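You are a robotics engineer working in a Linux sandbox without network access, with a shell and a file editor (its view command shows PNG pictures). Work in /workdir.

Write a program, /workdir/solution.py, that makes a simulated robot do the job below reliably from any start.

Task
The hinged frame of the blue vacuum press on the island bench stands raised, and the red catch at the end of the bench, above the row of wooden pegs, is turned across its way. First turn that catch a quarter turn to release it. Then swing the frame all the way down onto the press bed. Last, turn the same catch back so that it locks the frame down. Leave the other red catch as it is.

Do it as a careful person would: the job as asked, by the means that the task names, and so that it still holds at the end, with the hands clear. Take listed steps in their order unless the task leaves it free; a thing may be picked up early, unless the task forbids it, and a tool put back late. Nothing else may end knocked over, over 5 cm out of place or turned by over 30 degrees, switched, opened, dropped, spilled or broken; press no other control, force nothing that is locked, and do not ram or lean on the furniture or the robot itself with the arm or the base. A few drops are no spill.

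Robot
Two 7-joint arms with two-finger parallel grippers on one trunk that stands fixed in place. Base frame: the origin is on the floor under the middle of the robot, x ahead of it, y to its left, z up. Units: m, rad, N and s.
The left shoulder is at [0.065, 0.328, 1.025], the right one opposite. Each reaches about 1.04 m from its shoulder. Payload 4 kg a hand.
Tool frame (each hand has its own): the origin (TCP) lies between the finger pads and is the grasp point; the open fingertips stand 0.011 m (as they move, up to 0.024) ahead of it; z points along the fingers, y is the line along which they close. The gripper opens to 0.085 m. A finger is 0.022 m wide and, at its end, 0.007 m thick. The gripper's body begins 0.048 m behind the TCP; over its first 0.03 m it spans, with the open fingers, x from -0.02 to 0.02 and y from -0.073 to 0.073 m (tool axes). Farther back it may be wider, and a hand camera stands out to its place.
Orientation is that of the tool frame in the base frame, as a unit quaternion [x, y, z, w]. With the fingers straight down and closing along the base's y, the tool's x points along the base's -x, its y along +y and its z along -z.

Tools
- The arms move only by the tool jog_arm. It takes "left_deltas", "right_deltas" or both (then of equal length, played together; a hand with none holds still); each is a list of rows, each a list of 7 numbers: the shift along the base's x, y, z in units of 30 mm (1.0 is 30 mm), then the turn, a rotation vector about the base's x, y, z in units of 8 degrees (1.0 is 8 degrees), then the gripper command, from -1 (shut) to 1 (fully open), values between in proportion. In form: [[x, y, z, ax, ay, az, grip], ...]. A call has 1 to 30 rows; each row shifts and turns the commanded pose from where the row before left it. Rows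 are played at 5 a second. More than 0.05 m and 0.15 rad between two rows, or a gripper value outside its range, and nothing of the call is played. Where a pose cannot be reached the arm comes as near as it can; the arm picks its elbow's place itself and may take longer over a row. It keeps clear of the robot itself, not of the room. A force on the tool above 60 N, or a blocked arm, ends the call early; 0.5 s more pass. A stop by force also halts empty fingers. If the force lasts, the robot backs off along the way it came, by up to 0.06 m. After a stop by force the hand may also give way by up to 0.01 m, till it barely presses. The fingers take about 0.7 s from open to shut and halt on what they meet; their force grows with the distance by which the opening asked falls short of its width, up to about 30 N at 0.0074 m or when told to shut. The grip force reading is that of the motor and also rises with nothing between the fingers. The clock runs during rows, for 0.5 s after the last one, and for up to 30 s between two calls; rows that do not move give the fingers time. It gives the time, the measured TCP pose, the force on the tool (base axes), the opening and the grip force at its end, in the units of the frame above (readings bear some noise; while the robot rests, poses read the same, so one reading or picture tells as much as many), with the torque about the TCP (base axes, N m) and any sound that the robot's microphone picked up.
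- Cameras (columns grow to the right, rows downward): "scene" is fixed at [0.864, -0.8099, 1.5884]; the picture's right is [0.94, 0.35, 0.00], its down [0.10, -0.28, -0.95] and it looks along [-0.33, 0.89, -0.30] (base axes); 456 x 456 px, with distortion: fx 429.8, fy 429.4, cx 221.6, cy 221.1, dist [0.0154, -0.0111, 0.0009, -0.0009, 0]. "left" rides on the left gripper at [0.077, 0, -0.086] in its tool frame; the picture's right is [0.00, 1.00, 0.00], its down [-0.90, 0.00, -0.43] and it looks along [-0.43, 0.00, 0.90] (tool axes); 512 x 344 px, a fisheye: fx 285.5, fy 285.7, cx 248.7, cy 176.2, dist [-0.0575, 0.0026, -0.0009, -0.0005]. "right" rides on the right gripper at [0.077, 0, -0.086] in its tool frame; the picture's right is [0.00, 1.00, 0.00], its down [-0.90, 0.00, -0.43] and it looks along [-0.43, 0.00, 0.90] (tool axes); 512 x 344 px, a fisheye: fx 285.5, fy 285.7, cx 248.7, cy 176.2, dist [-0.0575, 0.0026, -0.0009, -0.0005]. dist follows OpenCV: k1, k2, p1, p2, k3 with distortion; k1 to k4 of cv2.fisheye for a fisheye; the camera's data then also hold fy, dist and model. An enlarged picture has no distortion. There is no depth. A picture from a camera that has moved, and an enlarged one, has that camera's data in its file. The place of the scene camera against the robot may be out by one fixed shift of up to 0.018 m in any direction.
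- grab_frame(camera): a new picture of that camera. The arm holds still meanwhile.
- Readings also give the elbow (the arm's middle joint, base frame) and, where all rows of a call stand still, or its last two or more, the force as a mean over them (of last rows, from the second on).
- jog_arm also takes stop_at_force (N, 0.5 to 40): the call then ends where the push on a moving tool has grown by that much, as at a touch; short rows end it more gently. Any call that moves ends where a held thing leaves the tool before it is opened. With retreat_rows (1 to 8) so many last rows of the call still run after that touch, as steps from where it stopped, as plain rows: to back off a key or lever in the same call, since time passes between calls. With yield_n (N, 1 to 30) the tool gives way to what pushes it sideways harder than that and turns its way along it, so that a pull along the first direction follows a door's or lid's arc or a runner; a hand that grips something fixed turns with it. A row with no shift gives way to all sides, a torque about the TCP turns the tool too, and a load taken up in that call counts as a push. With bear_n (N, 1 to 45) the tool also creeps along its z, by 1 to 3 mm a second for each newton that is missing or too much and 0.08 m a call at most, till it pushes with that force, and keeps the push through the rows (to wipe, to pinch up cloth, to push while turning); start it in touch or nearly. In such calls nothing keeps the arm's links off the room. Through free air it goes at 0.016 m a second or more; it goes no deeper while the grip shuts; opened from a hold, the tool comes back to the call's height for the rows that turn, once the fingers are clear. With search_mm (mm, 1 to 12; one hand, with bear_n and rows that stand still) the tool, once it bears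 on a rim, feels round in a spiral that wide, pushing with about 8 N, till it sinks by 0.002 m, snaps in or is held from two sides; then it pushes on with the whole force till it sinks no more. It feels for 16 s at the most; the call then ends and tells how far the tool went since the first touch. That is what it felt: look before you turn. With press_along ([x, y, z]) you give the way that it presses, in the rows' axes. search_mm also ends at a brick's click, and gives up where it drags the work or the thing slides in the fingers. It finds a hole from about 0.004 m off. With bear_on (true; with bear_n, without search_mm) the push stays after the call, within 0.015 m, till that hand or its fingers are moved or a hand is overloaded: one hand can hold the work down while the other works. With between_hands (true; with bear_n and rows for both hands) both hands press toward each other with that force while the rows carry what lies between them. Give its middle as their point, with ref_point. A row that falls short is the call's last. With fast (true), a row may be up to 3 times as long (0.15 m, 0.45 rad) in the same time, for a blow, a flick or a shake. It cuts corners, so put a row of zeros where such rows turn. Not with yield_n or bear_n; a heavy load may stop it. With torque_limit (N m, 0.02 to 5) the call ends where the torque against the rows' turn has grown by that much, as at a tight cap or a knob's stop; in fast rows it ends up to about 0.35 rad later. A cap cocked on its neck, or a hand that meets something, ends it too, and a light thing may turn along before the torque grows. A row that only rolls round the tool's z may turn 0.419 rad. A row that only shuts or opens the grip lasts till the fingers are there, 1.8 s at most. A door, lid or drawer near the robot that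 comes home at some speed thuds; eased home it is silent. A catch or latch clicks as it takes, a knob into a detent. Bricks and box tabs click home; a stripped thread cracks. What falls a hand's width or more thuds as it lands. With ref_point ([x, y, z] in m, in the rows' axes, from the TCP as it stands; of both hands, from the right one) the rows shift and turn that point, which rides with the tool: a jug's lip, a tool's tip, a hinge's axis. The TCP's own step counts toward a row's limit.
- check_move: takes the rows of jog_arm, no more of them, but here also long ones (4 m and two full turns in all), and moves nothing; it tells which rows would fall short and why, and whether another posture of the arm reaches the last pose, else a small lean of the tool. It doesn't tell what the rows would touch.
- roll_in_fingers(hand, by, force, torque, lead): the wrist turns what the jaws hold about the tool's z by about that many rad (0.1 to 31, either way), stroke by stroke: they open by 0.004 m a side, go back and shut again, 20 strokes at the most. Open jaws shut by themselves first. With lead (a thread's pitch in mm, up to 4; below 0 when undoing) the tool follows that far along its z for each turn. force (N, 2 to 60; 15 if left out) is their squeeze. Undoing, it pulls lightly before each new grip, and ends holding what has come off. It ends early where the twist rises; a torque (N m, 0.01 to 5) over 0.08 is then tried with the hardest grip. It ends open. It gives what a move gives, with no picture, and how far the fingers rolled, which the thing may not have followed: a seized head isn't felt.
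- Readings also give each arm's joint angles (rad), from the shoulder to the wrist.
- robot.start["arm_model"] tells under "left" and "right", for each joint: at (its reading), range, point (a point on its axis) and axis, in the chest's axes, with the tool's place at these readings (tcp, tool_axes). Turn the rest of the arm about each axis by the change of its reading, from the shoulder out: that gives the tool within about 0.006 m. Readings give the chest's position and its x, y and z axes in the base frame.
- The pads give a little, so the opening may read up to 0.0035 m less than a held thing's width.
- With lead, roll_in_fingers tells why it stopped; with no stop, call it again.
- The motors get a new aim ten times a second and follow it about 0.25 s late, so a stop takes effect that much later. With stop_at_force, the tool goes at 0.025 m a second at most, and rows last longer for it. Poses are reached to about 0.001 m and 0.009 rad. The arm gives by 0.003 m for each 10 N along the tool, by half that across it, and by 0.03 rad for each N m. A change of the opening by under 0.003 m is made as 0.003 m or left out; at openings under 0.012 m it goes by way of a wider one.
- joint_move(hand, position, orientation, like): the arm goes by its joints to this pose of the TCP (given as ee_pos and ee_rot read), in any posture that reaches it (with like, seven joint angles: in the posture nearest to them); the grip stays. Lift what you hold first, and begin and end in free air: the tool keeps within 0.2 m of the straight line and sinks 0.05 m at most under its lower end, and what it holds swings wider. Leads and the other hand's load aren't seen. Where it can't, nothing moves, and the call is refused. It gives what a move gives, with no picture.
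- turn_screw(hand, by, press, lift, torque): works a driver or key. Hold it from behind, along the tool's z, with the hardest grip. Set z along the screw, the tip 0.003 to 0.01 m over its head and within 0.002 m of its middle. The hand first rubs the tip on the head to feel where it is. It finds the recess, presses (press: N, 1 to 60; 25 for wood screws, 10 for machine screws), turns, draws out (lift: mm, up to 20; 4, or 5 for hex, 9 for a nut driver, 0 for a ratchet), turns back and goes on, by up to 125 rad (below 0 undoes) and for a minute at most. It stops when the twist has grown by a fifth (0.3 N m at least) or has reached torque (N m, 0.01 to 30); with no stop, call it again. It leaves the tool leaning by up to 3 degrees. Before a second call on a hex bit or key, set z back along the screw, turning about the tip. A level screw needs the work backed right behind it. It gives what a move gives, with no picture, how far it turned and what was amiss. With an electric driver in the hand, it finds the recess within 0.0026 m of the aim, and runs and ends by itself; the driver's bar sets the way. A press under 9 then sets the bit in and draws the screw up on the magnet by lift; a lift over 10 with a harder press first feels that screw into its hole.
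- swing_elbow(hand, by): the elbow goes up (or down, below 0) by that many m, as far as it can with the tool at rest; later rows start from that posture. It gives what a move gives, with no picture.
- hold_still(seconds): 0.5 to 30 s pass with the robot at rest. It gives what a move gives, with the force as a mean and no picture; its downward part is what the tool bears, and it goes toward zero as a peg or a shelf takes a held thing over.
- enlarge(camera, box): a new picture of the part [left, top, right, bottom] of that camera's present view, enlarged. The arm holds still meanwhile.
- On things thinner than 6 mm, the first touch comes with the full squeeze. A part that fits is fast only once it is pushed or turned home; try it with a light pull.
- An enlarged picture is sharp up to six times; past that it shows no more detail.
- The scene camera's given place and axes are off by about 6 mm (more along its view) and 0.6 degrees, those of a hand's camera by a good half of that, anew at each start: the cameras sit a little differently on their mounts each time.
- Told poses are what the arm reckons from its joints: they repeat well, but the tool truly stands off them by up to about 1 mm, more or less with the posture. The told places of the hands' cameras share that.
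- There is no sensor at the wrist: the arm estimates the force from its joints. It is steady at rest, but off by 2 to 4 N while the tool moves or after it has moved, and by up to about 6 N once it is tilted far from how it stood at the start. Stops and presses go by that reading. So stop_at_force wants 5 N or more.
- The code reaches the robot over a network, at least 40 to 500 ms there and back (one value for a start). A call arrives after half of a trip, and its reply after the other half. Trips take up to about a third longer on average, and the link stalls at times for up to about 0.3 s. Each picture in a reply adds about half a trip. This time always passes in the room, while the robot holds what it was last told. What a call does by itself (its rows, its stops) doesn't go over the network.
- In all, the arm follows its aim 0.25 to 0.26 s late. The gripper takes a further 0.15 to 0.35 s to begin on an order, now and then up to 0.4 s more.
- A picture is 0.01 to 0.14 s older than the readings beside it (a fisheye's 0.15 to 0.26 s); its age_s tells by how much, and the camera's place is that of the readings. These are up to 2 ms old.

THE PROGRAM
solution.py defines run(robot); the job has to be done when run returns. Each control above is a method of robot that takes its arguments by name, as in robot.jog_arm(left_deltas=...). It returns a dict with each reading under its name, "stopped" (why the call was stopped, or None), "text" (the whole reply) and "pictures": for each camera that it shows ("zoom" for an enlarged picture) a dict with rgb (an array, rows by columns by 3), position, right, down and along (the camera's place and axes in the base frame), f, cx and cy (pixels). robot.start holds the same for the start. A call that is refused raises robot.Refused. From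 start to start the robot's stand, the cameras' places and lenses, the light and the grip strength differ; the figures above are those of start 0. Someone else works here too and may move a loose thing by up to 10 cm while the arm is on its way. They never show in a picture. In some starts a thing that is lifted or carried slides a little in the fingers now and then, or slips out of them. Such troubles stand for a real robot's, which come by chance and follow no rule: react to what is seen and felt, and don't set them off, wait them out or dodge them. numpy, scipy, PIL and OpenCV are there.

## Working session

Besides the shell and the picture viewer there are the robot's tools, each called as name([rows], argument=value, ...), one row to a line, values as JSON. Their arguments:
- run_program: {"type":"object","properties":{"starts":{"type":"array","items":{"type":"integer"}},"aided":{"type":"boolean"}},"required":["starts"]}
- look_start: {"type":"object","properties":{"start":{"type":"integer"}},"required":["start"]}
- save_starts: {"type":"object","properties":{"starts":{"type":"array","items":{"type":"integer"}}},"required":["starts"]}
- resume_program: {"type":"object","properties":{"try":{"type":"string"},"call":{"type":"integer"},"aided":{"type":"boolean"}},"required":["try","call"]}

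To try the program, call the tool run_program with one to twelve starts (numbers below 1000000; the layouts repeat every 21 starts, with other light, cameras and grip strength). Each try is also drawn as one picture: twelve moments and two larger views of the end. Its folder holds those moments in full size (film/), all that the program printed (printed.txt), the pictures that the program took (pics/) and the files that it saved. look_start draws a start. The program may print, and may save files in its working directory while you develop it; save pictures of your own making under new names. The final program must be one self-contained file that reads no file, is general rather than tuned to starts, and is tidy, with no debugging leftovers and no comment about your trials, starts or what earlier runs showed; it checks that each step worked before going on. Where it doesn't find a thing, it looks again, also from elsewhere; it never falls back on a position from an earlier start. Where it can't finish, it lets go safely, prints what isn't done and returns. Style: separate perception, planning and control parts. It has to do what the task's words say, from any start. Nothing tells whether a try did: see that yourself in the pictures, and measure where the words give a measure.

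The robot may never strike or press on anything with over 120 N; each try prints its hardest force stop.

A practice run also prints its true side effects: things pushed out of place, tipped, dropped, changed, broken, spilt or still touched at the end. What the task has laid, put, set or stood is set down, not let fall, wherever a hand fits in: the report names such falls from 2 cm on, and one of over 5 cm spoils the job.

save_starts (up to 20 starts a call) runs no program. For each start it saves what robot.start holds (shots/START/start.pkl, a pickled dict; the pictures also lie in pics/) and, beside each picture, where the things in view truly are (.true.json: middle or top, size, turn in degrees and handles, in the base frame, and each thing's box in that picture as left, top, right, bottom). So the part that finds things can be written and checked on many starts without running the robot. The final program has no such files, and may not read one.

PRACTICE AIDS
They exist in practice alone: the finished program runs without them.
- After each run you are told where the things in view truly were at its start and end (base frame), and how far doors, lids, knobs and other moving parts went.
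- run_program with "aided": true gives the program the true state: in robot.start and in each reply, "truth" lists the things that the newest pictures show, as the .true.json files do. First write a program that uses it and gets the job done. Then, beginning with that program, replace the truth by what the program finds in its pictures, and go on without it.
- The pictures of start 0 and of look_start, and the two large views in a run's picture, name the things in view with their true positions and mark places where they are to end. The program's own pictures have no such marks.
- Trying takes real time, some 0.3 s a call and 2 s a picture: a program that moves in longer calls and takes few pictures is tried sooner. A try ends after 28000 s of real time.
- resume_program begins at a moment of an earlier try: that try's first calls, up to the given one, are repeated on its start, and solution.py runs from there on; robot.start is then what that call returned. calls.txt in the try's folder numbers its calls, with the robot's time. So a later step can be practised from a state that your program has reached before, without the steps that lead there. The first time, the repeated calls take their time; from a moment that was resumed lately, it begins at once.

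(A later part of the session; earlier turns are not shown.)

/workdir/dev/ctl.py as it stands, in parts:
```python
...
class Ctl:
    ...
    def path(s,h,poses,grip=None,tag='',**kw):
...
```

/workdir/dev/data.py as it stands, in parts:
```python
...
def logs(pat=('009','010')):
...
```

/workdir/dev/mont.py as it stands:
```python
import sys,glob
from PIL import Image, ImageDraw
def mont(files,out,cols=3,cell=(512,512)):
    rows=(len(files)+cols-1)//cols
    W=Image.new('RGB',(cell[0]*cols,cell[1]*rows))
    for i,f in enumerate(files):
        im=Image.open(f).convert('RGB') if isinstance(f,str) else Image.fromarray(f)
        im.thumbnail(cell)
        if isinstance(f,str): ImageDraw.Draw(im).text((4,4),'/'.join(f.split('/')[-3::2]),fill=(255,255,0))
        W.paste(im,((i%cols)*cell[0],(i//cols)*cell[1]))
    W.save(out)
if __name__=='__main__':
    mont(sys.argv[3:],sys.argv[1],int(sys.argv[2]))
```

```bash
cd /workdir; ls; ls dev; cat dev/lib.py; cat dev/data.py; cat dev/aided.py; nproc; python3 -c "import cv2, scipy, numpy; print(cv2.__version__, scipy.__version__, numpy.__version__)"
```

```text
dev
pics
runs
shots
solution.py
start0
tmp
aided.py
colours.py
ctl.py
data.py
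head.py
lib.py
meas.py
mont.py
reach.py
ready.py
sim.py
import numpy as np, pickle, json, cv2
from scipy.spatial.transform import Rotation as R
from PIL import Image
def unit(a): a=np.asarray(a,float); return a/np.linalg.norm(a)
def rotm(a,t):
    K=np.array([[0,-a[2],a[1]],[a[2],0,-a[0]],[-a[1],a[0],0]])
    return np.eye(3)+np.sin(t)*K+(1-np.cos(t))*K@K
def tool(z,y):
    z=unit(z);y=np.array(y,float);y=unit(y-z*(y@z))
    return np.c_[np.cross(y,z),y,z]
class Arm:
    def __init__(s,start,hand):
        m=start['arm_model'][hand]; c=np.array(start['chest position'])
        s.at=np.array(m['at']); s.rng=np.array(m['range']); s.pt=np.array(m['point'])+c
        s.ax=np.array([unit(a) for a in m['axis']]); s.tcp=np.array(m['tcp'])+c
        s.Rt=R.from_matrix(np.array(m['tool_axes']).T).as_matrix()
    def fk(s,q):
        Rm=np.eye(3);t=np.zeros(3);P=[];A=[]
        for i in range(7):
            P.append(Rm@s.pt[i]+t);A.append(Rm@s.ax[i])
            Ri=rotm(s.ax[i],q[i]-s.at[i])
            t=t+Rm@(s.pt[i]-Ri@s.pt[i]);Rm=Rm@Ri
        return Rm@s.tcp+t,Rm@s.Rt,np.array(P),np.array(A)
    def ik(s,p,Rg,q0,it=80,margin=0.02):
        q=np.array(q0,float);lo=s.rng[:,0]+margin;hi=s.rng[:,1]-margin
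        q=np.clip(q,lo,hi)
        for k in range(it):
            pp,Rr,P,A=s.fk(q)
            e=np.r_[p-pp,0.3*R.from_matrix(Rg@Rr.T).as_rotvec()]
            if np.linalg.norm(e)<2e-4: return q,np.linalg.norm(e)
            J=np.r_[np.cross(A,pp-P).T,0.3*A.T]
            free=np.ones(7,bool)
            for _ in range(3):
                Jf=J*free
                dq=Jf.T@np.linalg.solve(Jf@Jf.T+4e-4*np.eye(6),e)
                bad=((q<=lo+1e-9)&(dq<0))|((q>=hi-1e-9)&(dq>0))
                if not (bad&free).any(): break
                free&=~bad
            dq*=min(1,0.3/max(1e-9,np.abs(dq).max()))
            q=np.clip(q+dq,lo,hi)
        return q,np.linalg.norm(e)
def loadpic(base):
    c=json.load(open(base+'.json')); c['rgb']=np.array(Image.open(base+'.png').convert('RGB')); return c
def project(c,P):
    P=np.atleast_2d(np.asarray(P,float))-np.array(c['position'])
    X=P@np.array([c['right'],c['down'],c['along']]).T
    m=c.get('model'); fy=c.get('fy',c['f'])
    if m=='fisheye':
        r=np.hypot(X[:,0],X[:,1]);th=np.arctan2(r,X[:,2]);k=c['dist']
        td=th*(1+k[0]*th**2+k[1]*th**4+k[2]*th**6+k[3]*th**8)
        x=X[:,0]*td/np.maximum(r,1e-12);y=X[:,1]*td/np.maximum(r,1e-12)
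    else:
        x=X[:,0]/X[:,2];y=X[:,1]/X[:,2]
        if m=='radial':
            k1,k2,p1,p2,k3=c['dist'];r2=x*x+y*y;g=1+k1*r2+k2*r2**2+k3*r2**3
            x,y=x*g+2*p1*x*y+p2*(r2+2*x*x),y*g+p1*(r2+2*y*y)+2*p2*x*y
    return np.c_[c['f']*x+c['cx'],fy*y+c['cy']]
def ray(c,uv):
    uv=np.atleast_2d(np.asarray(uv,float));m=c.get('model');fy=c.get('fy',c['f'])
    x=(uv[:,0]-c['cx'])/c['f'];y=(uv[:,1]-c['cy'])/fy
    if m=='fisheye':
        td=np.hypot(x,y);th=td.copy();k=c['dist']
        for _ in range(20): th=td/(1+k[0]*th**2+k[1]*th**4+k[2]*th**6+k[3]*th**8)
        s=np.sin(th)/np.maximum(td,1e-12);X=np.c_[x*s,y*s,np.cos(th)]
    else:
        if m=='radial':
            p=cv2.undistortPoints(np.c_[x,y].reshape(-1,1,2),np.eye(3),np.array(c['dist'],float)).reshape(-1,2);x,y=p.T
        X=np.c_[x,y,np.ones_like(x)]
    D=X@np.array([c['right'],c['down'],c['along']])
    return D/np.linalg.norm(D,axis=1,keepdims=True)
def tri(obs):
    A=np.zeros((3,3));b=np.zeros(3)
    for c,uv in obs:
        d=ray(c,uv)[0];M=np.eye(3)-np.outer(d,d);A+=M;b+=M@np.array(c['position'])
    return np.linalg.solve(A,b)
U=unit([-1,-1,0]);V=unit([-1,1,0]);Z=np.array([0,0,1.])
PIV={0:np.array([0.985,0.0655,1.01]),1:np.array([0.9143,0.1362,1.01]),2:np.array([0.9497,0.1009,1.01])}
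import pickle,glob,numpy as np
PIVOT={0:np.array([0.985,0.0655,1.01]),1:np.array([0.9143,0.1362,1.01]),2:np.array([0.9497,0.1009,1.01])}
def logs(pat=('009','010')):
    out=[]
    for p in pat:
        for f in sorted(glob.glob(f'/workdir/runs/{p}_start*/log.pkl')):
            L=pickle.load(open(f,'rb'))
            x=L[0][2]['press frame']['pivot'][0]
            piv=min(PIVOT.values(),key=lambda v:abs(v[0]-x))
            out.append((f.split('/')[-2],piv,[(tag,pics,np.radians([tr['press frame']['now'],tr['left press catch']['now'],90])) for tag,pics,tr in L]))
    return out
import numpy as np, pickle
from scipy.spatial.transform import Rotation as R
UP=np.array([0,0,1.])
def unit(a): a=np.asarray(a,float); return a/np.linalg.norm(a)
def tool(z,y):
    z=unit(z);y=np.array(y,float);y=unit(y-z*(y@z))
    return np.c_[np.cross(y,z),y,z]
def run(robot):
    S={'r':robot.start};grip={'left':1,'right':1};LOG=[]
    tr={t['name']:t for t in robot.start['truth']}
    P=np.array(tr['press frame']['pivot']);K=np.array(tr['left press catch']['pivot'])
    X=unit([-1,-1,0]);Y=np.cross(UP,X)
    def pose(h): return np.array(S['r'][h+'_ee_pos']),R.from_quat(S['r'][h+'_ee_rot']).as_matrix()
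    def show(h,tag):
        r=S['r'];print(tag,h,r['t'],r['stopped'],r[h+'_ee_pos'],'F',r[h+'_force'],'T',r[h+'_torque'],'o',r[h+'_opening'],'q',r[h+'_joint angles'],[(k,v) for k,v in r.items() if 'reach' in k or 'sound' in k])
    def rows(h,way,step,turn):
        p,M=pose(h);out=[]
        for p1,M1 in way:
            w=R.from_matrix(M1@M.T).as_rotvec();n=int(max(1,np.ceil(np.linalg.norm(p1-p)/step),np.ceil(np.linalg.norm(w)/turn)))
            out+=[[*((p1-p)/n/0.03),*(np.degrees(w)/n/8),grip[h]]]*n;p,M=p1,M1
        return out
    def go(h,way,tag='',step=0.025,turn=0.1,**kw):
        rr=rows(h,way,step,turn)
        for i in range(0,len(rr),30):
            S['r']=robot.jog_arm(**{h+'_deltas':rr[i:i+30]},**kw);show(h,tag)
            if S['r']['stopped']: break
    def jaw(h,w):
        grip[h]=float(np.clip(w/0.0425-1,-1,1));S['r']=robot.jog_arm(**{h+'_deltas':[[0]*6+[grip[h]]]*2});show(h,'jaw')
    def look(tag,*cams):
        S['r']=robot.hold_still(seconds=0.5);pics={}
        for c in cams:
            g=robot.grab_frame(camera=c);pics[c]=g['pictures'][c]
            for t in g['truth']: tr[t['name']]=t
        LOG.append((tag,pics,dict(tr)))
    def ready(h):
        s=1 if h=='left' else -1
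        a=np.radians(-35*s);t=np.radians(22);z=np.array([np.cos(a)*np.cos(t),np.sin(a)*np.cos(t),-np.sin(t)])
        return np.array([0.36,0.3*s,1.3]),tool(z,np.cross(z,UP))
    def settle(h):
        p,M=ready(h)
        S['r']=robot.joint_move(hand=h,position=list(p),orientation=list(R.from_matrix(M).as_quat()),like=[0.2,-0.6,0.3,1.9,-0.4,1.0,0.7]);show(h,'ready')
    def check(h,way): print('check',robot.check_move(**{h+'_deltas':rows(h,way,9,9)})['text'])
    settle('left');settle('right')
    look('survey','left','right','scene')
    def catch(a,up):
        a=np.radians(a);return K+UP*(0.032+up),tool(-UP,X*np.cos(a)-Y*np.sin(a))
    def dn(th):
        t=np.radians(th);return X*np.cos(t)+UP*np.sin(t),-X*np.sin(t)+UP*np.cos(t)
    def rail(th,out=0):
        d,n=dn(th);z=Y*np.cos(0.1)-d*np.sin(0.1);return P+d*0.33+n*0.01-Y*0.256-z*out,tool(z,n)
    def bar(th,out=0):
        d,n=dn(th);z=-dn(th+10)[0];return P+d*0.438+n*0.055-z*(0.008+out),tool(z,np.cross(z,Y))
    jaw('left',0.05)
    go('left',[catch(90,0.06)],'hover');look('hover90','left')
    go('left',[catch(0,0.06)],'hover');look('hover0','left')
    go('left',[catch(0,0)],'down',stop_at_force=10);jaw('left',0)
    p=pose('left')[0];go('left',[(p,catch(90.5,0)[1])],'turn',turn=0.06,torque_limit=1.0);jaw('left',0.05)
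    go('left',[catch(90,0.06)],'up');look('released','left')
    go('left',[ready('left')],'back',);settle('left')
    jaw('left',0.085)
    check('left',[rail(60,0.07)]+[rail(t) for t in np.linspace(60,32,5)]+[rail(32,0.05),ready('left')])
    check('right',[bar(32,0.08)]+[bar(t) for t in np.linspace(32,0,5)]+[bar(0,0.08),ready('right')])
    go('left',[rail(60,0.07)],'prerail');look('prerail','left','right','scene')
    go('left',[rail(60)],'in',stop_at_force=10);jaw('left',0)
    go('left',[rail(t) for t in np.linspace(60,32,26)[1:]],'arc',stop_at_force=25);jaw('left',0.07)
    go('left',[rail(32,0.05)],'out')
    go('left',[ready('left')],'back',);settle('left')
    look('half','left','right','scene')
    go('right',[bar(32,0.08)],'prebar');jaw('right',0.028);look('prebar','right')
    go('right',[bar(32)],'in',stop_at_force=10);jaw('right',0)
    go('right',[bar(t) for t in np.linspace(32,3,28)[1:]],'arc',stop_at_force=25)
    go('right',[bar(t) for t in np.linspace(3,-1.5,24)[1:]],'home',stop_at_force=15);jaw('right',0.028)
    go('right',[bar(0,0.08)],'out');look('barout','right')
    go('right',[ready('right')],'back',);settle('right');look('closed','left','right','scene')
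    jaw('left',0.05);go('left',[catch(90,0.06)],'hover');look('closed90','left')
    go('left',[catch(90,0)],'down',stop_at_force=10);jaw('left',0)
    p=pose('left')[0];go('left',[(p,catch(-0.5,0)[1])],'turn',turn=0.06,torque_limit=1.0);jaw('left',0.05)
    go('left',[catch(0,0.06)],'up');look('locked','left')
    go('left',[ready('left')],'back',);look('end','left','right','scene')
    pickle.dump(LOG,open('log.pkl','wb'))
2
4.12.0 1.16.1 2.3.5
```

```bash
cd /workdir; ls runs runs/010_start6 runs/010_start6/pics; python3 dev/mont.py tmp/m1.png 3 $(ls runs/010_start6/pics/*.png | head -12); cat dev/meas.py | head -60; cat shots/0/pics/000_scene.true.json | head -c 3000
```

```text
runs:
002_start1
004_start0
005_start0
006_start0
007_start0
008_start0
008_start1
008_start2
009_start3
009_start4
009_start5
010_start10
010_start11
010_start6
010_start7
010_start8
010_start9

runs/010_start6:
calls.txt
film
film.png
log.pkl
pics
printed.txt
solution.py

runs/010_start6/pics:
000_left.json
000_left.png
000_right.json
000_right.png
000_scene.json
000_scene.png
006_left.json
006_left.png
007_right.json
007_right.png
008_scene.json
008_scene.png
013_left.json
013_left.png
017_left.json
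017_left.png
026_left.json
026_left.png
036_left.json
036_left.png
037_right.json
037_right.png
038_scene.json
038_scene.png
050_left.json
050_left.png
051_right.json
051_right.png
052_scene.json
052_scene.png
057_right.json
057_right.png
068_right.json
068_right.png
073_left.json
073_left.png
074_right.json
074_right.png
075_scene.json
075_scene.png
080_left.json
080_left.png
088_left.json
088_left.png
092_left.json
092_left.png
093_right.json
093_right.png
094_scene.json
094_scene.png
from lib import *
np.set_printoptions(precision=4,suppress=True,linewidth=150)
P=PIV[0];B=np.array([U,V,Z])
def loc(p): return B@(p-P)
def plane(c,uv,ax,val):
    d=B@ray(c,uv)[0];o=loc(np.array(c['position']));return o+d*(val-o[ax])/d[ax]
def fr(l,th=60):
    t=np.radians(th);return np.array([l[0]*np.cos(t)+l[2]*np.sin(t),l[1],-l[0]*np.sin(t)+l[2]*np.cos(t)])
D='../runs/005_start0/pics/'
a,b,c,d,e=[loadpic(D+n+'_zoom') for n in('004','008','011','015','018')]
print('catch from front')
for n,uv,u in (('wing top l',(139,322),0.399),('wing top r',(386,318),0.399),('wing bot l',(141,215),0.399),('wing bot r',(383,212),0.399),('tongue tip bot',(30,173),0.402),('tongue tip top',(30,202),0.402),('tongue back',(327,164),0.402),('post l',(222,100),0.393),('post r',(308,100),0.393),('wing back top',(260,338),0.389)):
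    print(n,plane(a,uv,0,u))
print('frame')
for n,uc,ud,ue in (('far bot',(1177-1024,258),(79,823-512),None),('far top',(1221-1024,283),(118,849-512),None),('near bot',(1259-1024,112),None,(643-512,982-512)),('near top',(1378-1024,180),None,(675-512,995-512)),('handle near corner',(1346-1024,292),(331,792-512),None),('handle far corner',(1317-1024,302),(267,823-512),None)):
    obs=[(k,uv) for k,uv in((c,uc),(d,ud),(e,ue)) if uv]
    p=tri(obs);print(n,loc(p),fr(loc(p)))
for n,uv in (('near bot',(1259-1024,112)),('near top',(1378-1024,180)),('seam',(1445-1024,58))):
    for v in (0.25,0.255,0.26): print(n,fr(plane(c,uv,1,v)))
print('bed')
for n,uv in (('back left',(840-512,600-512)),('back right',(756-512,721-512)),('front right',(598-512,711-512))):
    for z in (-0.01,-0.015,-0.02): print(n,plane(e,uv,2,z))
for z in (-0.01,-0.015,-0.02):print('front left',plane(b,(651-512,120),2,z))
{"time_s": 0.0, "things": [{"name": "left press catch", "centre": [0.515, -0.02, 1.05], "handles": [[0.511, -0.016, 1.058]], "moves": "turns", "axis": [0.0, 0.0, -1.0], "pivot": [0.511, -0.016, 1.04], "now": 0.0, "shut_open": [0.0, 90.0], "box": [189, 320, 205, 346]}, {"name": "press frame", "centre": [0.914, -0.006, 1.211], "handles": [[0.864, -0.055, 1.417]], "moves": "turns", "axis": [-0.71, 0.71, 0.0], "pivot": [0.985, 0.066, 1.01], "now": 60.0, "shut_open": [0.0, 80.0], "box": [270, 175, 458, 406]}, {"name": "vacuum pump switch", "centre": [0.576, -0.174, 0.943], "handles": [[0.571, -0.178, 0.94]], "moves": "turns", "axis": [-0.71, 0.71, 0.0], "pivot": [0.587, -0.163, 0.95], "now": -0.0, "shut_open": [0.0, 50.0], "box": [186, 414, 202, 433]}]}
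```

View /workdir/tmp/m1.png

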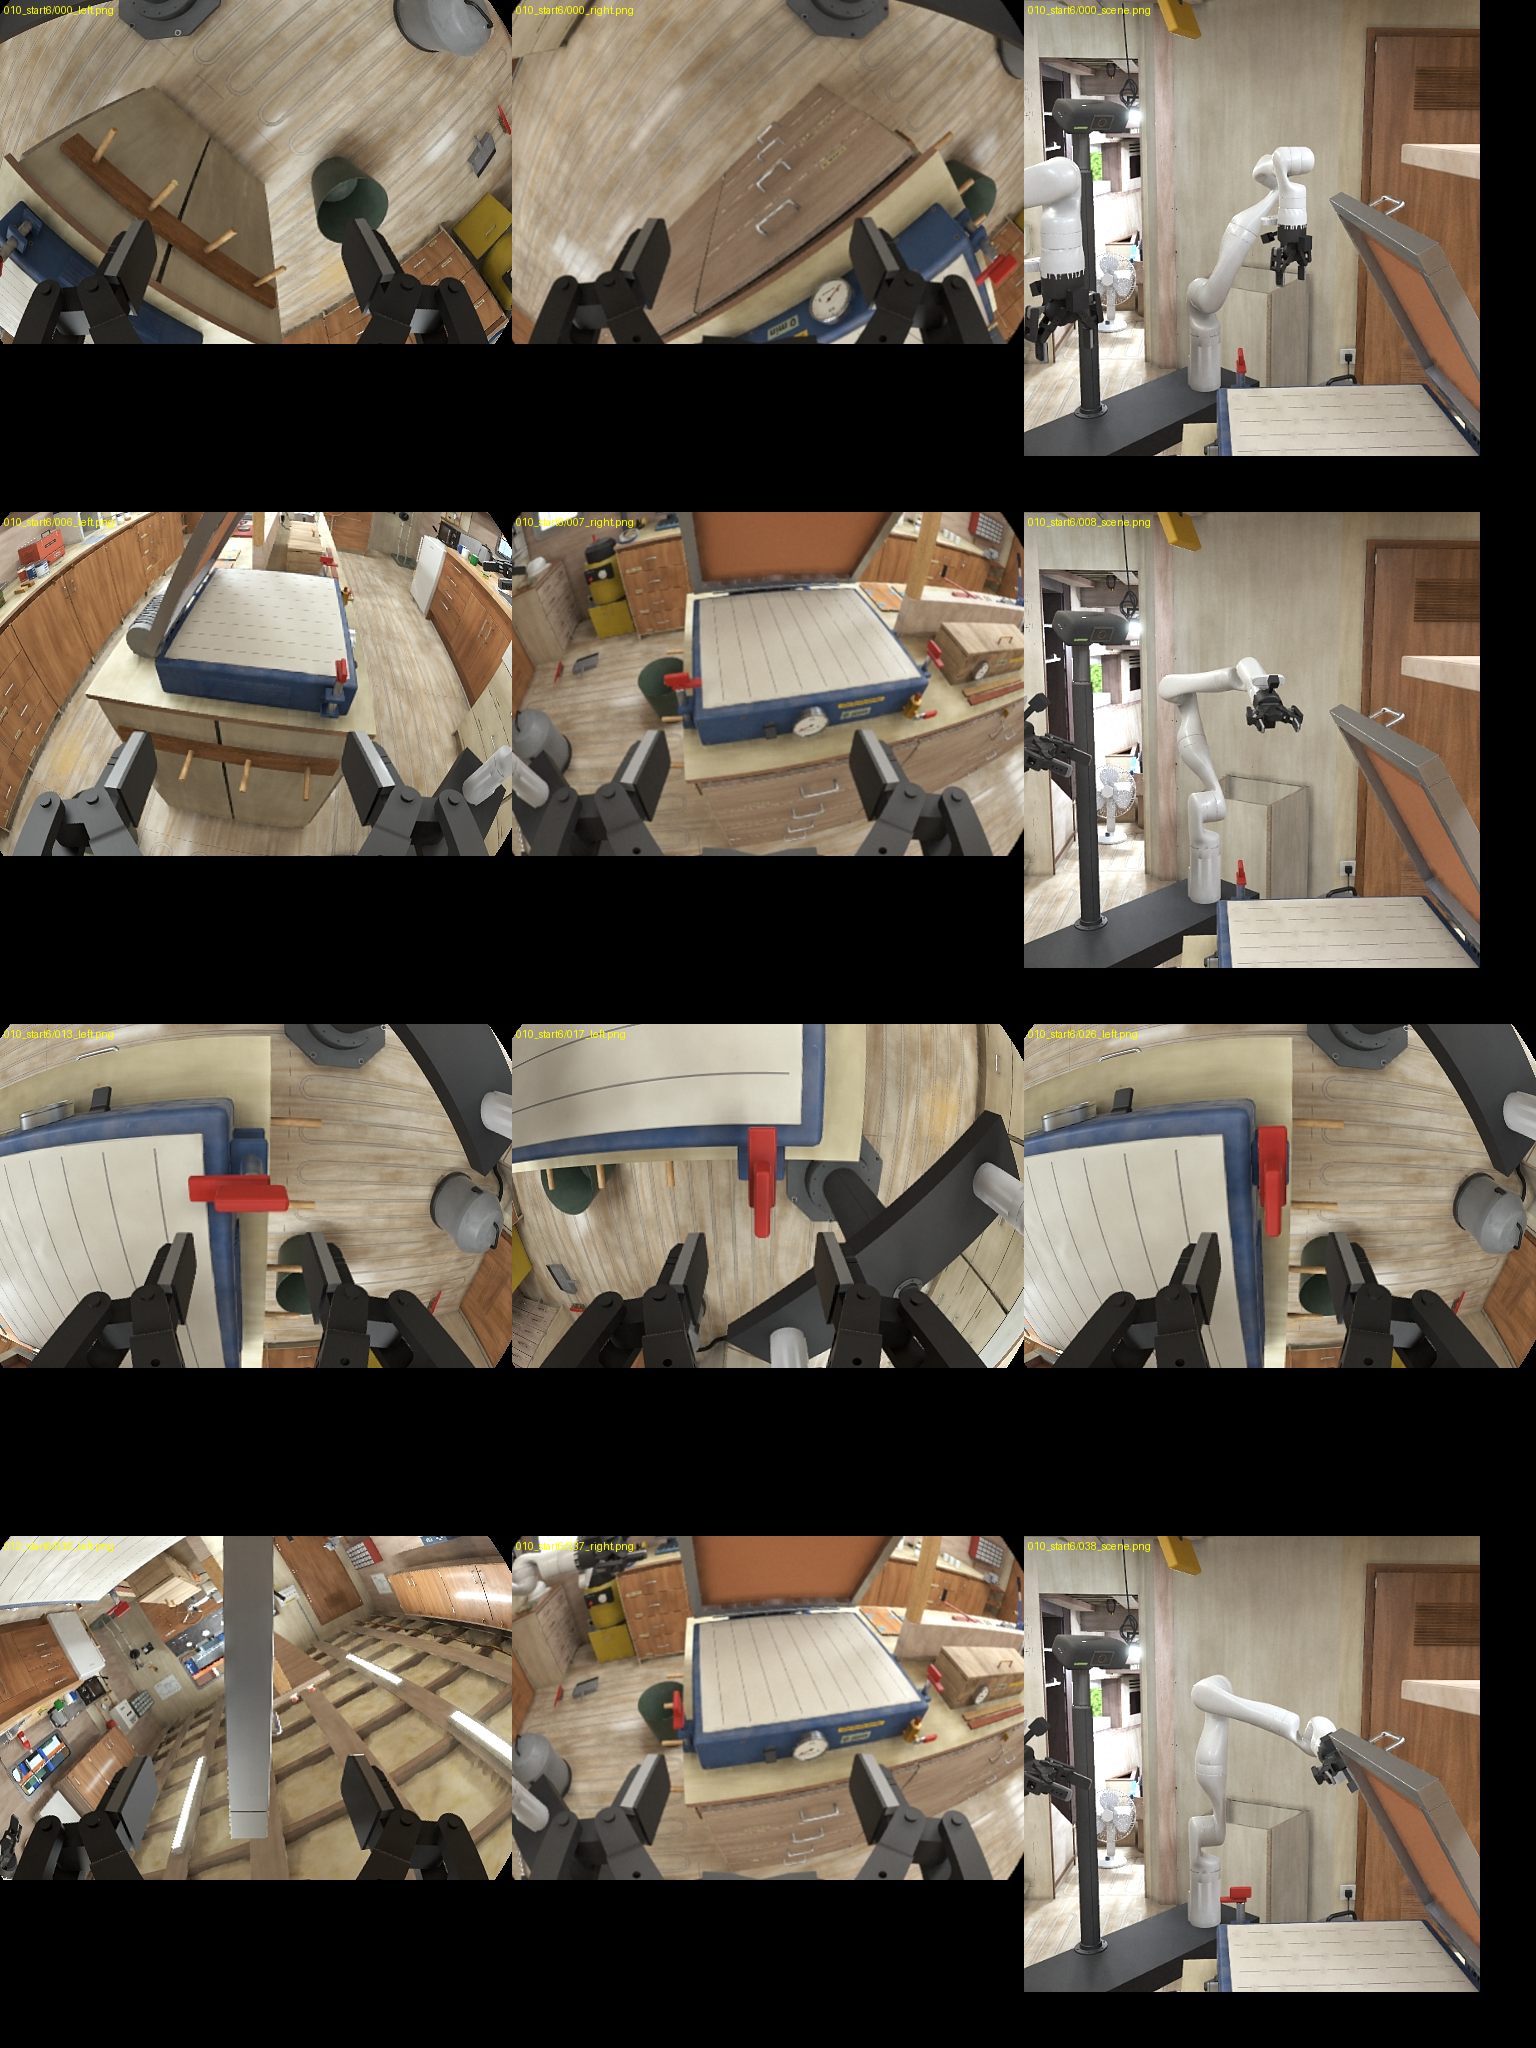

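```bash
mkdir -p /workdir/dev && cd /workdir && cat > dev/perc.py <<'EOF'
import itertools

import cv2
import numpy as np
from scipy.ndimage import map_coordinates
from scipy.spatial.transform import Rotation
from scipy.special import expit

UP = np.array([0.0, 0.0, 1.0])
DEG = np.pi / 180


def unit(vectors):
    vectors = np.asarray(vectors, float)
    return vectors / np.linalg.norm(vectors, axis=-1, keepdims=True)


def turn(vector):
    return Rotation.from_rotvec(vector).as_matrix()


NOTHING, BED, BLUE, METAL, SHEET, RED = range(6)
PLACE, YAW, FRAME, LEFT_CATCH, RIGHT_CATCH = slice(0, 3), 3, 4, 5, 6
BODY = YAW
SIDE = {LEFT_CATCH: -1, RIGHT_CATCH: 1}
MOUNT = {"left": slice(7, 13), "right": slice(13, 19), "scene": slice(19, 25)}

DIM = dict(bx0=0.02, bx1=0.423, by=0.24, bz=-0.0095, cx=0.393, cy=0.277,
           t0=-0.013, t1=0.043, tw=0.009, tz0=0.0255, tz1=0.032,
           wl=0.0225, ww=0.0055, wz0=0.032, wz1=0.055,
           r0=0.0, r1=0.436, ry=0.26, n0=-0.005, n1=0.025, ri0=0.03, ri1=0.406, riy=0.23, s0=0.02, s1=0.023)


def build(d):
    global BOXES, CATCH_AXIS, EDGES
    CATCH_AXIS = d['cx'], d['cy']
    catch = [(RED, (d['t0'], -d['tw'], d['tz0']), (d['t1'], d['tw'], d['tz1'])),
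             (RED, (-d['wl'], -d['ww'], d['wz0']), (d['wl'], d['ww'], d['wz1']))]
    BOXES = {
        BODY: [(BLUE, (0.0, -0.26, -0.11), (0.445, 0.26, -0.0115)),
               (BED, (d['bx0'], -d['by'], d['bz'] - 0.001), (d['bx1'], d['by'], d['bz']))],
        FRAME: [(METAL, (d['r0'], -d['ry'], d['n0']), (d['r1'], -d['riy'], d['n1'])),
                (METAL, (d['r0'], d['riy'], d['n0']), (d['r1'], d['ry'], d['n1'])),
                (METAL, (d['r0'], -d['riy'], d['n0']), (d['ri0'], d['riy'], d['n1'])),
                (METAL, (d['ri1'], -d['riy'], d['n0']), (d['r1'], d['riy'], d['n1'])),
                (SHEET, (d['ri0'], -d['riy'], d['s0']), (d['ri1'], d['riy'], d['s1']))],
        LEFT_CATCH: catch, RIGHT_CATCH: catch}
    EDGES = {part: np.concatenate([edge_samples(low, high, 5 if kind == RED else 20) for kind, low, high in boxes if kind != BLUE])
             for part, boxes in BOXES.items()}


def edge_samples(low, high, count):
    """Pairs of close points along the twelve edges of a box."""
    low, size = np.array(low), np.subtract(high, low)
    pairs = []
    for axis, corner in itertools.product(range(3), itertools.product((0, 1), repeat=2)):
        for share in np.linspace(0.15, 0.85, count if size[axis] > 0.035 else 2):
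            pairs.append([low + size * np.insert(np.array(corner, float), axis, share + step) for step in (0, 0.01)])
    return np.array(pairs)


build(DIM)


def part_pose(state, part):
    origin, axes = state[PLACE], turn(UP * state[YAW])
    if part == FRAME:
        return origin, axes @ turn([0, -state[FRAME], 0])
    if part in SIDE:
        side = SIDE[part]
        return (origin + axes @ [CATCH_AXIS[0], side * CATCH_AXIS[1], 0],
                axes @ turn(UP * side * (state[part] - 90 * DEG)))
    return origin, axes


def cast(state, eye, rays, parts=None):
    depth, seen = np.full(len(rays), np.inf), np.full(len(rays), NOTHING)
    for part in parts or BOXES:
        origin, axes = part_pose(state, part)
        start, slope = (eye - origin) @ axes, 1 / (axes.T @ rays.T + 1e-12)
        for material, low, high in BOXES[part]:
            a, b = (low - start)[:, None] * slope, (high - start)[:, None] * slope
            enter, leave = np.minimum(a, b).max(0), np.maximum(a, b).min(0)
            hit = (0 < enter) & (enter < leave) & (enter < depth)
            depth[hit], seen[hit] = enter[hit], material
    return seen, depth


def likeness(rgb):
    red, green, blue = np.log(rgb + 4).transpose(2, 0, 1)
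    hue, tint = red - 2 * green + blue, red - blue
    is_red = expit((hue - 0.25) / 0.05) * expit((red - green - 0.35) / 0.05)
    grey = expit((0.32 - tint) / 0.04) * expit((tint + 0.2) / 0.04) * (1 - is_red)
    return np.stack([
        1 - is_red,
        grey * expit((green - np.log(85)) / 0.1),
        expit((-0.18 - tint) / 0.04),
        grey * expit((green - np.log(40)) / 0.1),
        expit((tint - 0.34) / 0.04) * (1 - is_red),
        is_red])


class View:
    def __init__(self, camera, picture):
        self.mount = MOUNT[camera]
        self.position = np.array(picture["position"], float)
        self.axes = Rotation.from_matrix(np.transpose([picture[k] for k in ("right", "down", "along")])).as_matrix()
        self.focal = np.array([picture["f"], picture.get("fy", picture["f"])])
        self.centre = np.array([picture["cx"], picture["cy"]])
        self.fisheye = picture.get("model") == "fisheye"
        self.dist = np.array(picture.get("dist", np.zeros(5)), float)
        self.rgb = cv2.GaussianBlur(np.asarray(picture["rgb"], np.float32), (0, 0), 0.7)
        self.size = np.array(self.rgb.shape[1::-1])
        self.like = likeness(self.rgb)
        usual = self.like.mean((1, 2), keepdims=True).clip(0.02, 0.7)
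        self.evidence = np.log((0.9 * self.like + 0.1 * (1 - self.like)) / (usual * self.like + (1 - usual) * (1 - self.like)))
        self.evidence[NOTHING] = 0

    def pose(self, state):
        error = state[self.mount]
        return self.position + self.axes @ error[:3], self.axes @ turn(error[3:])

    def project(self, state, points):
        eye, axes = self.pose(state)
        local = (points - eye) @ axes
        flat = local[:, :2] / np.maximum(local[:, 2:], 1e-4)
        square = (flat ** 2).sum(1, keepdims=True)
        if self.fisheye:
            radius = np.sqrt(square) + 1e-12
            angle = np.arctan(radius)
            flat = flat / radius * angle * np.polyval([*self.dist[::-1], 1], angle ** 2)
        else:
            k1, k2, p1, p2, k3 = self.dist
            square = np.minimum(square, 1)
            skew = np.array([p2, p1])
            flat = flat * (np.polyval([k3, k2, k1, 1], square) + 2 * (flat @ skew)[:, None].clip(-0.1, 0.1)) + skew * square
        return flat * self.focal + self.centre

    def rays(self, state, pixels):
        flat = ((pixels - self.centre) / self.focal).reshape(-1, 1, 2)
        undistort = cv2.fisheye.undistortPoints if self.fisheye else cv2.undistortPoints
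        flat = undistort(flat, np.eye(3), self.dist).reshape(-1, 2)
        return unit(np.c_[flat, np.ones(len(flat))]) @ self.pose(state)[1].T

    def shows(self, pixels, margin=0):
        return ((pixels >= margin) & (pixels <= self.size - 1 - margin)).all(-1)


def sample(image, pixels):
    return map_coordinates(image, [pixels[..., 1], pixels[..., 0]], order=1, mode="nearest")


BORDERS = ((BLUE, BED), (SHEET, METAL), (RED, NOTHING))


def match_edges(state, view, reach):
    """Find the model's colour borders in a view: (part, points, normals, pixels) for each part."""
    eye = view.pose(state)[0]
    steps = np.arange(-reach, reach + 0.1, 0.25)
    matches, expected = [], {}
    for part, pairs in EDGES.items():
        origin, axes = part_pose(state, part)
        points, ahead = origin + pairs[:, 0] @ axes.T, origin + pairs[:, 1] @ axes.T
        pixels = view.project(state, points)
        free = cast(state, eye, unit(points - eye))[1] > np.linalg.norm(points - eye, axis=1) - 0.001
        keep = view.shows(pixels, 6) & free
        expected[part] = 0
        if not keep.any():
            continue
        local, pixels = pairs[keep, 0], pixels[keep]
        normals = unit(view.project(state, ahead[keep]) - pixels + 1e-12) @ [[0, 1], [-1, 0]]
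        seen = np.array([cast(state, eye, view.rays(state, pixels + normals * step))[0] for step in (-3, -0.3, 0.3, 3)])
        if part in SIDE:
            seen[seen != RED] = NOTHING
        for first, second in BORDERS:
            for before, after in ((first, second), (second, first)):
                chosen = (seen.T == [before, before, after, after]).all(1)
                if not chosen.any():
                    continue
                normal = normals[chosen, None]
                line = pixels[chosen, None] + normal * steps[:, None]
                gate = sample(view.like[before], line - 2.5 * normal) * sample(view.like[after], line + 2.5 * normal)
                slope = np.linalg.norm([sample(plane, line + normal) - sample(plane, line - normal)
                                        for plane in view.rgb.transpose(2, 0, 1)], axis=0)
                best = (slope * (gate > 0.3)).argmax(1)
                rows = np.arange(len(best))
                good = (gate[rows, best] > 0.3) & (0 < best) & (best < len(steps) - 1) & (slope[rows, best] > 10)
                expected[part] += len(best)
                matches.append((part, local[chosen][good], normals[chosen][good], line[rows, best][good], np.flatnonzero(keep)[chosen][good]))
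    return matches, expected


def misfit(state, view, matches):
    out = [np.zeros(0)]
    for part, local, normals, pixels, _ in matches:
        origin, axes = part_pose(state, part)
        out.append(((view.project(state, origin + local @ axes.T) - pixels) * normals).sum(1))
    return np.concatenate(out)


def jacobian(function, state):
    value = function(state)
    return value, np.transpose([(function(state + step) - value) / 1e-5 for step in np.eye(len(state)) * 1e-5])


MOUNT_SPREAD = np.r_[[0.003] * 3, [0.3 * DEG] * 3, [0.003] * 3, [0.3 * DEG] * 3, [0.012] * 3, [0.6 * DEG] * 3]


def refine(prior, covariance, views, reaches=(12, 8, 5, 3, 3), noise=1.5):
    state, firmness = prior.copy(), np.linalg.inv(covariance)
    for reach in reaches:
        found = [match_edges(state, view, reach) for view in views]
        for _ in range(3):
            error, slope = jacobian(lambda s: np.concatenate([misfit(s, v, m) for v, (m, _) in zip(views, found)]), state)
            weighted = slope.T / (noise ** 2 * (1 + (3 * error / reach) ** 2))
            information = firmness + weighted @ slope
            state = state - np.linalg.solve(information, weighted @ error + firmness @ (state - prior))
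    return state, np.linalg.inv(information), found
EOF
cat > dev/vis.py <<'EOF'
import numpy as np, cv2
from PIL import Image
def overlay(pc,state,view,pic,matches=None,scale=2,box=None):
    im=cv2.resize(np.asarray(pic['rgb']),None,fx=scale,fy=scale,interpolation=cv2.INTER_CUBIC)
    h,w=im.shape[:2]
    uv=np.stack(np.meshgrid((np.arange(w)+.5)/scale-.5,(np.arange(h)+.5)/scale-.5),-1).reshape(-1,2)
    m=pc.cast(state,view.pose(state)[0],view.rays(state,uv))[0].reshape(h,w)
    e=(m!=np.roll(m,1,0))|(m!=np.roll(m,1,1))
    im[e]=(0,255,0)
    if matches:
        for mm in matches:
            for p in mm[3]: cv2.circle(im,(int(round((p[0]+.5)*scale-.5)),int(round((p[1]+.5)*scale-.5))),2,(255,0,255),-1)
    return im
def sheet(ims,cols,out):
    h=max(i.shape[0] for i in ims);w=max(i.shape[1] for i in ims);rows=(len(ims)+cols-1)//cols
    S=np.zeros((h*rows,w*cols,3),np.uint8)
    for k,i in enumerate(ims): S[k//cols*h:k//cols*h+i.shape[0],k%cols*w:k%cols*w+i.shape[1]]=i
    Image.fromarray(S).save(out)
EOF
cat > dev/t1.py <<'EOF'
import sys,time; sys.path.insert(0,'/workdir/dev')
import perc as pc, numpy as np, vis
from data import logs
np.set_printoptions(precision=2,suppress=True,linewidth=170)
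L=logs()
name,piv,seq=L[int(sys.argv[1])]
ims=[]
st=np.r_[piv,-135*pc.DEG,seq[0][2],np.zeros(18)]
cov=np.diag(np.r_[[1e-4]*3,1e-4,[1e-3]*3,pc.MOUNT_SPREAD]**2)
for tag,pics,ang in seq:
    if tag not in sys.argv[2:]: continue
    st[4:7]=ang
    views=[pc.View(c,p) for c,p in pics.items()]
    t=time.time();st,cov,found=pc.refine(st,cov,views,(6,3,3));print(tag,np.degrees(ang),time.time()-t)
    for v,p,(m,e) in zip(views,pics.values(),found):
        r=pc.misfit(st,v,m);print(e,len(r),r.std() if len(r) else 0)
        ims.append(vis.overlay(pc,st,v,p,m))
vis.sheet(ims,2,'/workdir/tmp/o.png')
EOF
python3 dev/t1.py 0 survey hover90 hover0 released
```

```text
survey [60.  0. 90.] 0.2724170684814453
{3: 63, 4: 22, 5: 24, 6: 29} 91 0.9944184403862337
{3: 65, 4: 51, 5: 28, 6: 25} 127 0.8401990294356504
{3: 59, 4: 53, 5: 25, 6: 0} 90 0.4887761396779368
hover90 [60.  0. 90.] 0.051870107650756836
{3: 57, 4: 0, 5: 24, 6: 0} 60 0.7528623483177027
hover0 [60.  0. 90.] 0.04495406150817871
{3: 18, 4: 0, 5: 23, 6: 0} 35 0.8601830555052837
released [60. 90. 90.] 0.051613569259643555
{3: 57, 4: 0, 5: 23, 6: 0} 63 1.02021777833509
```

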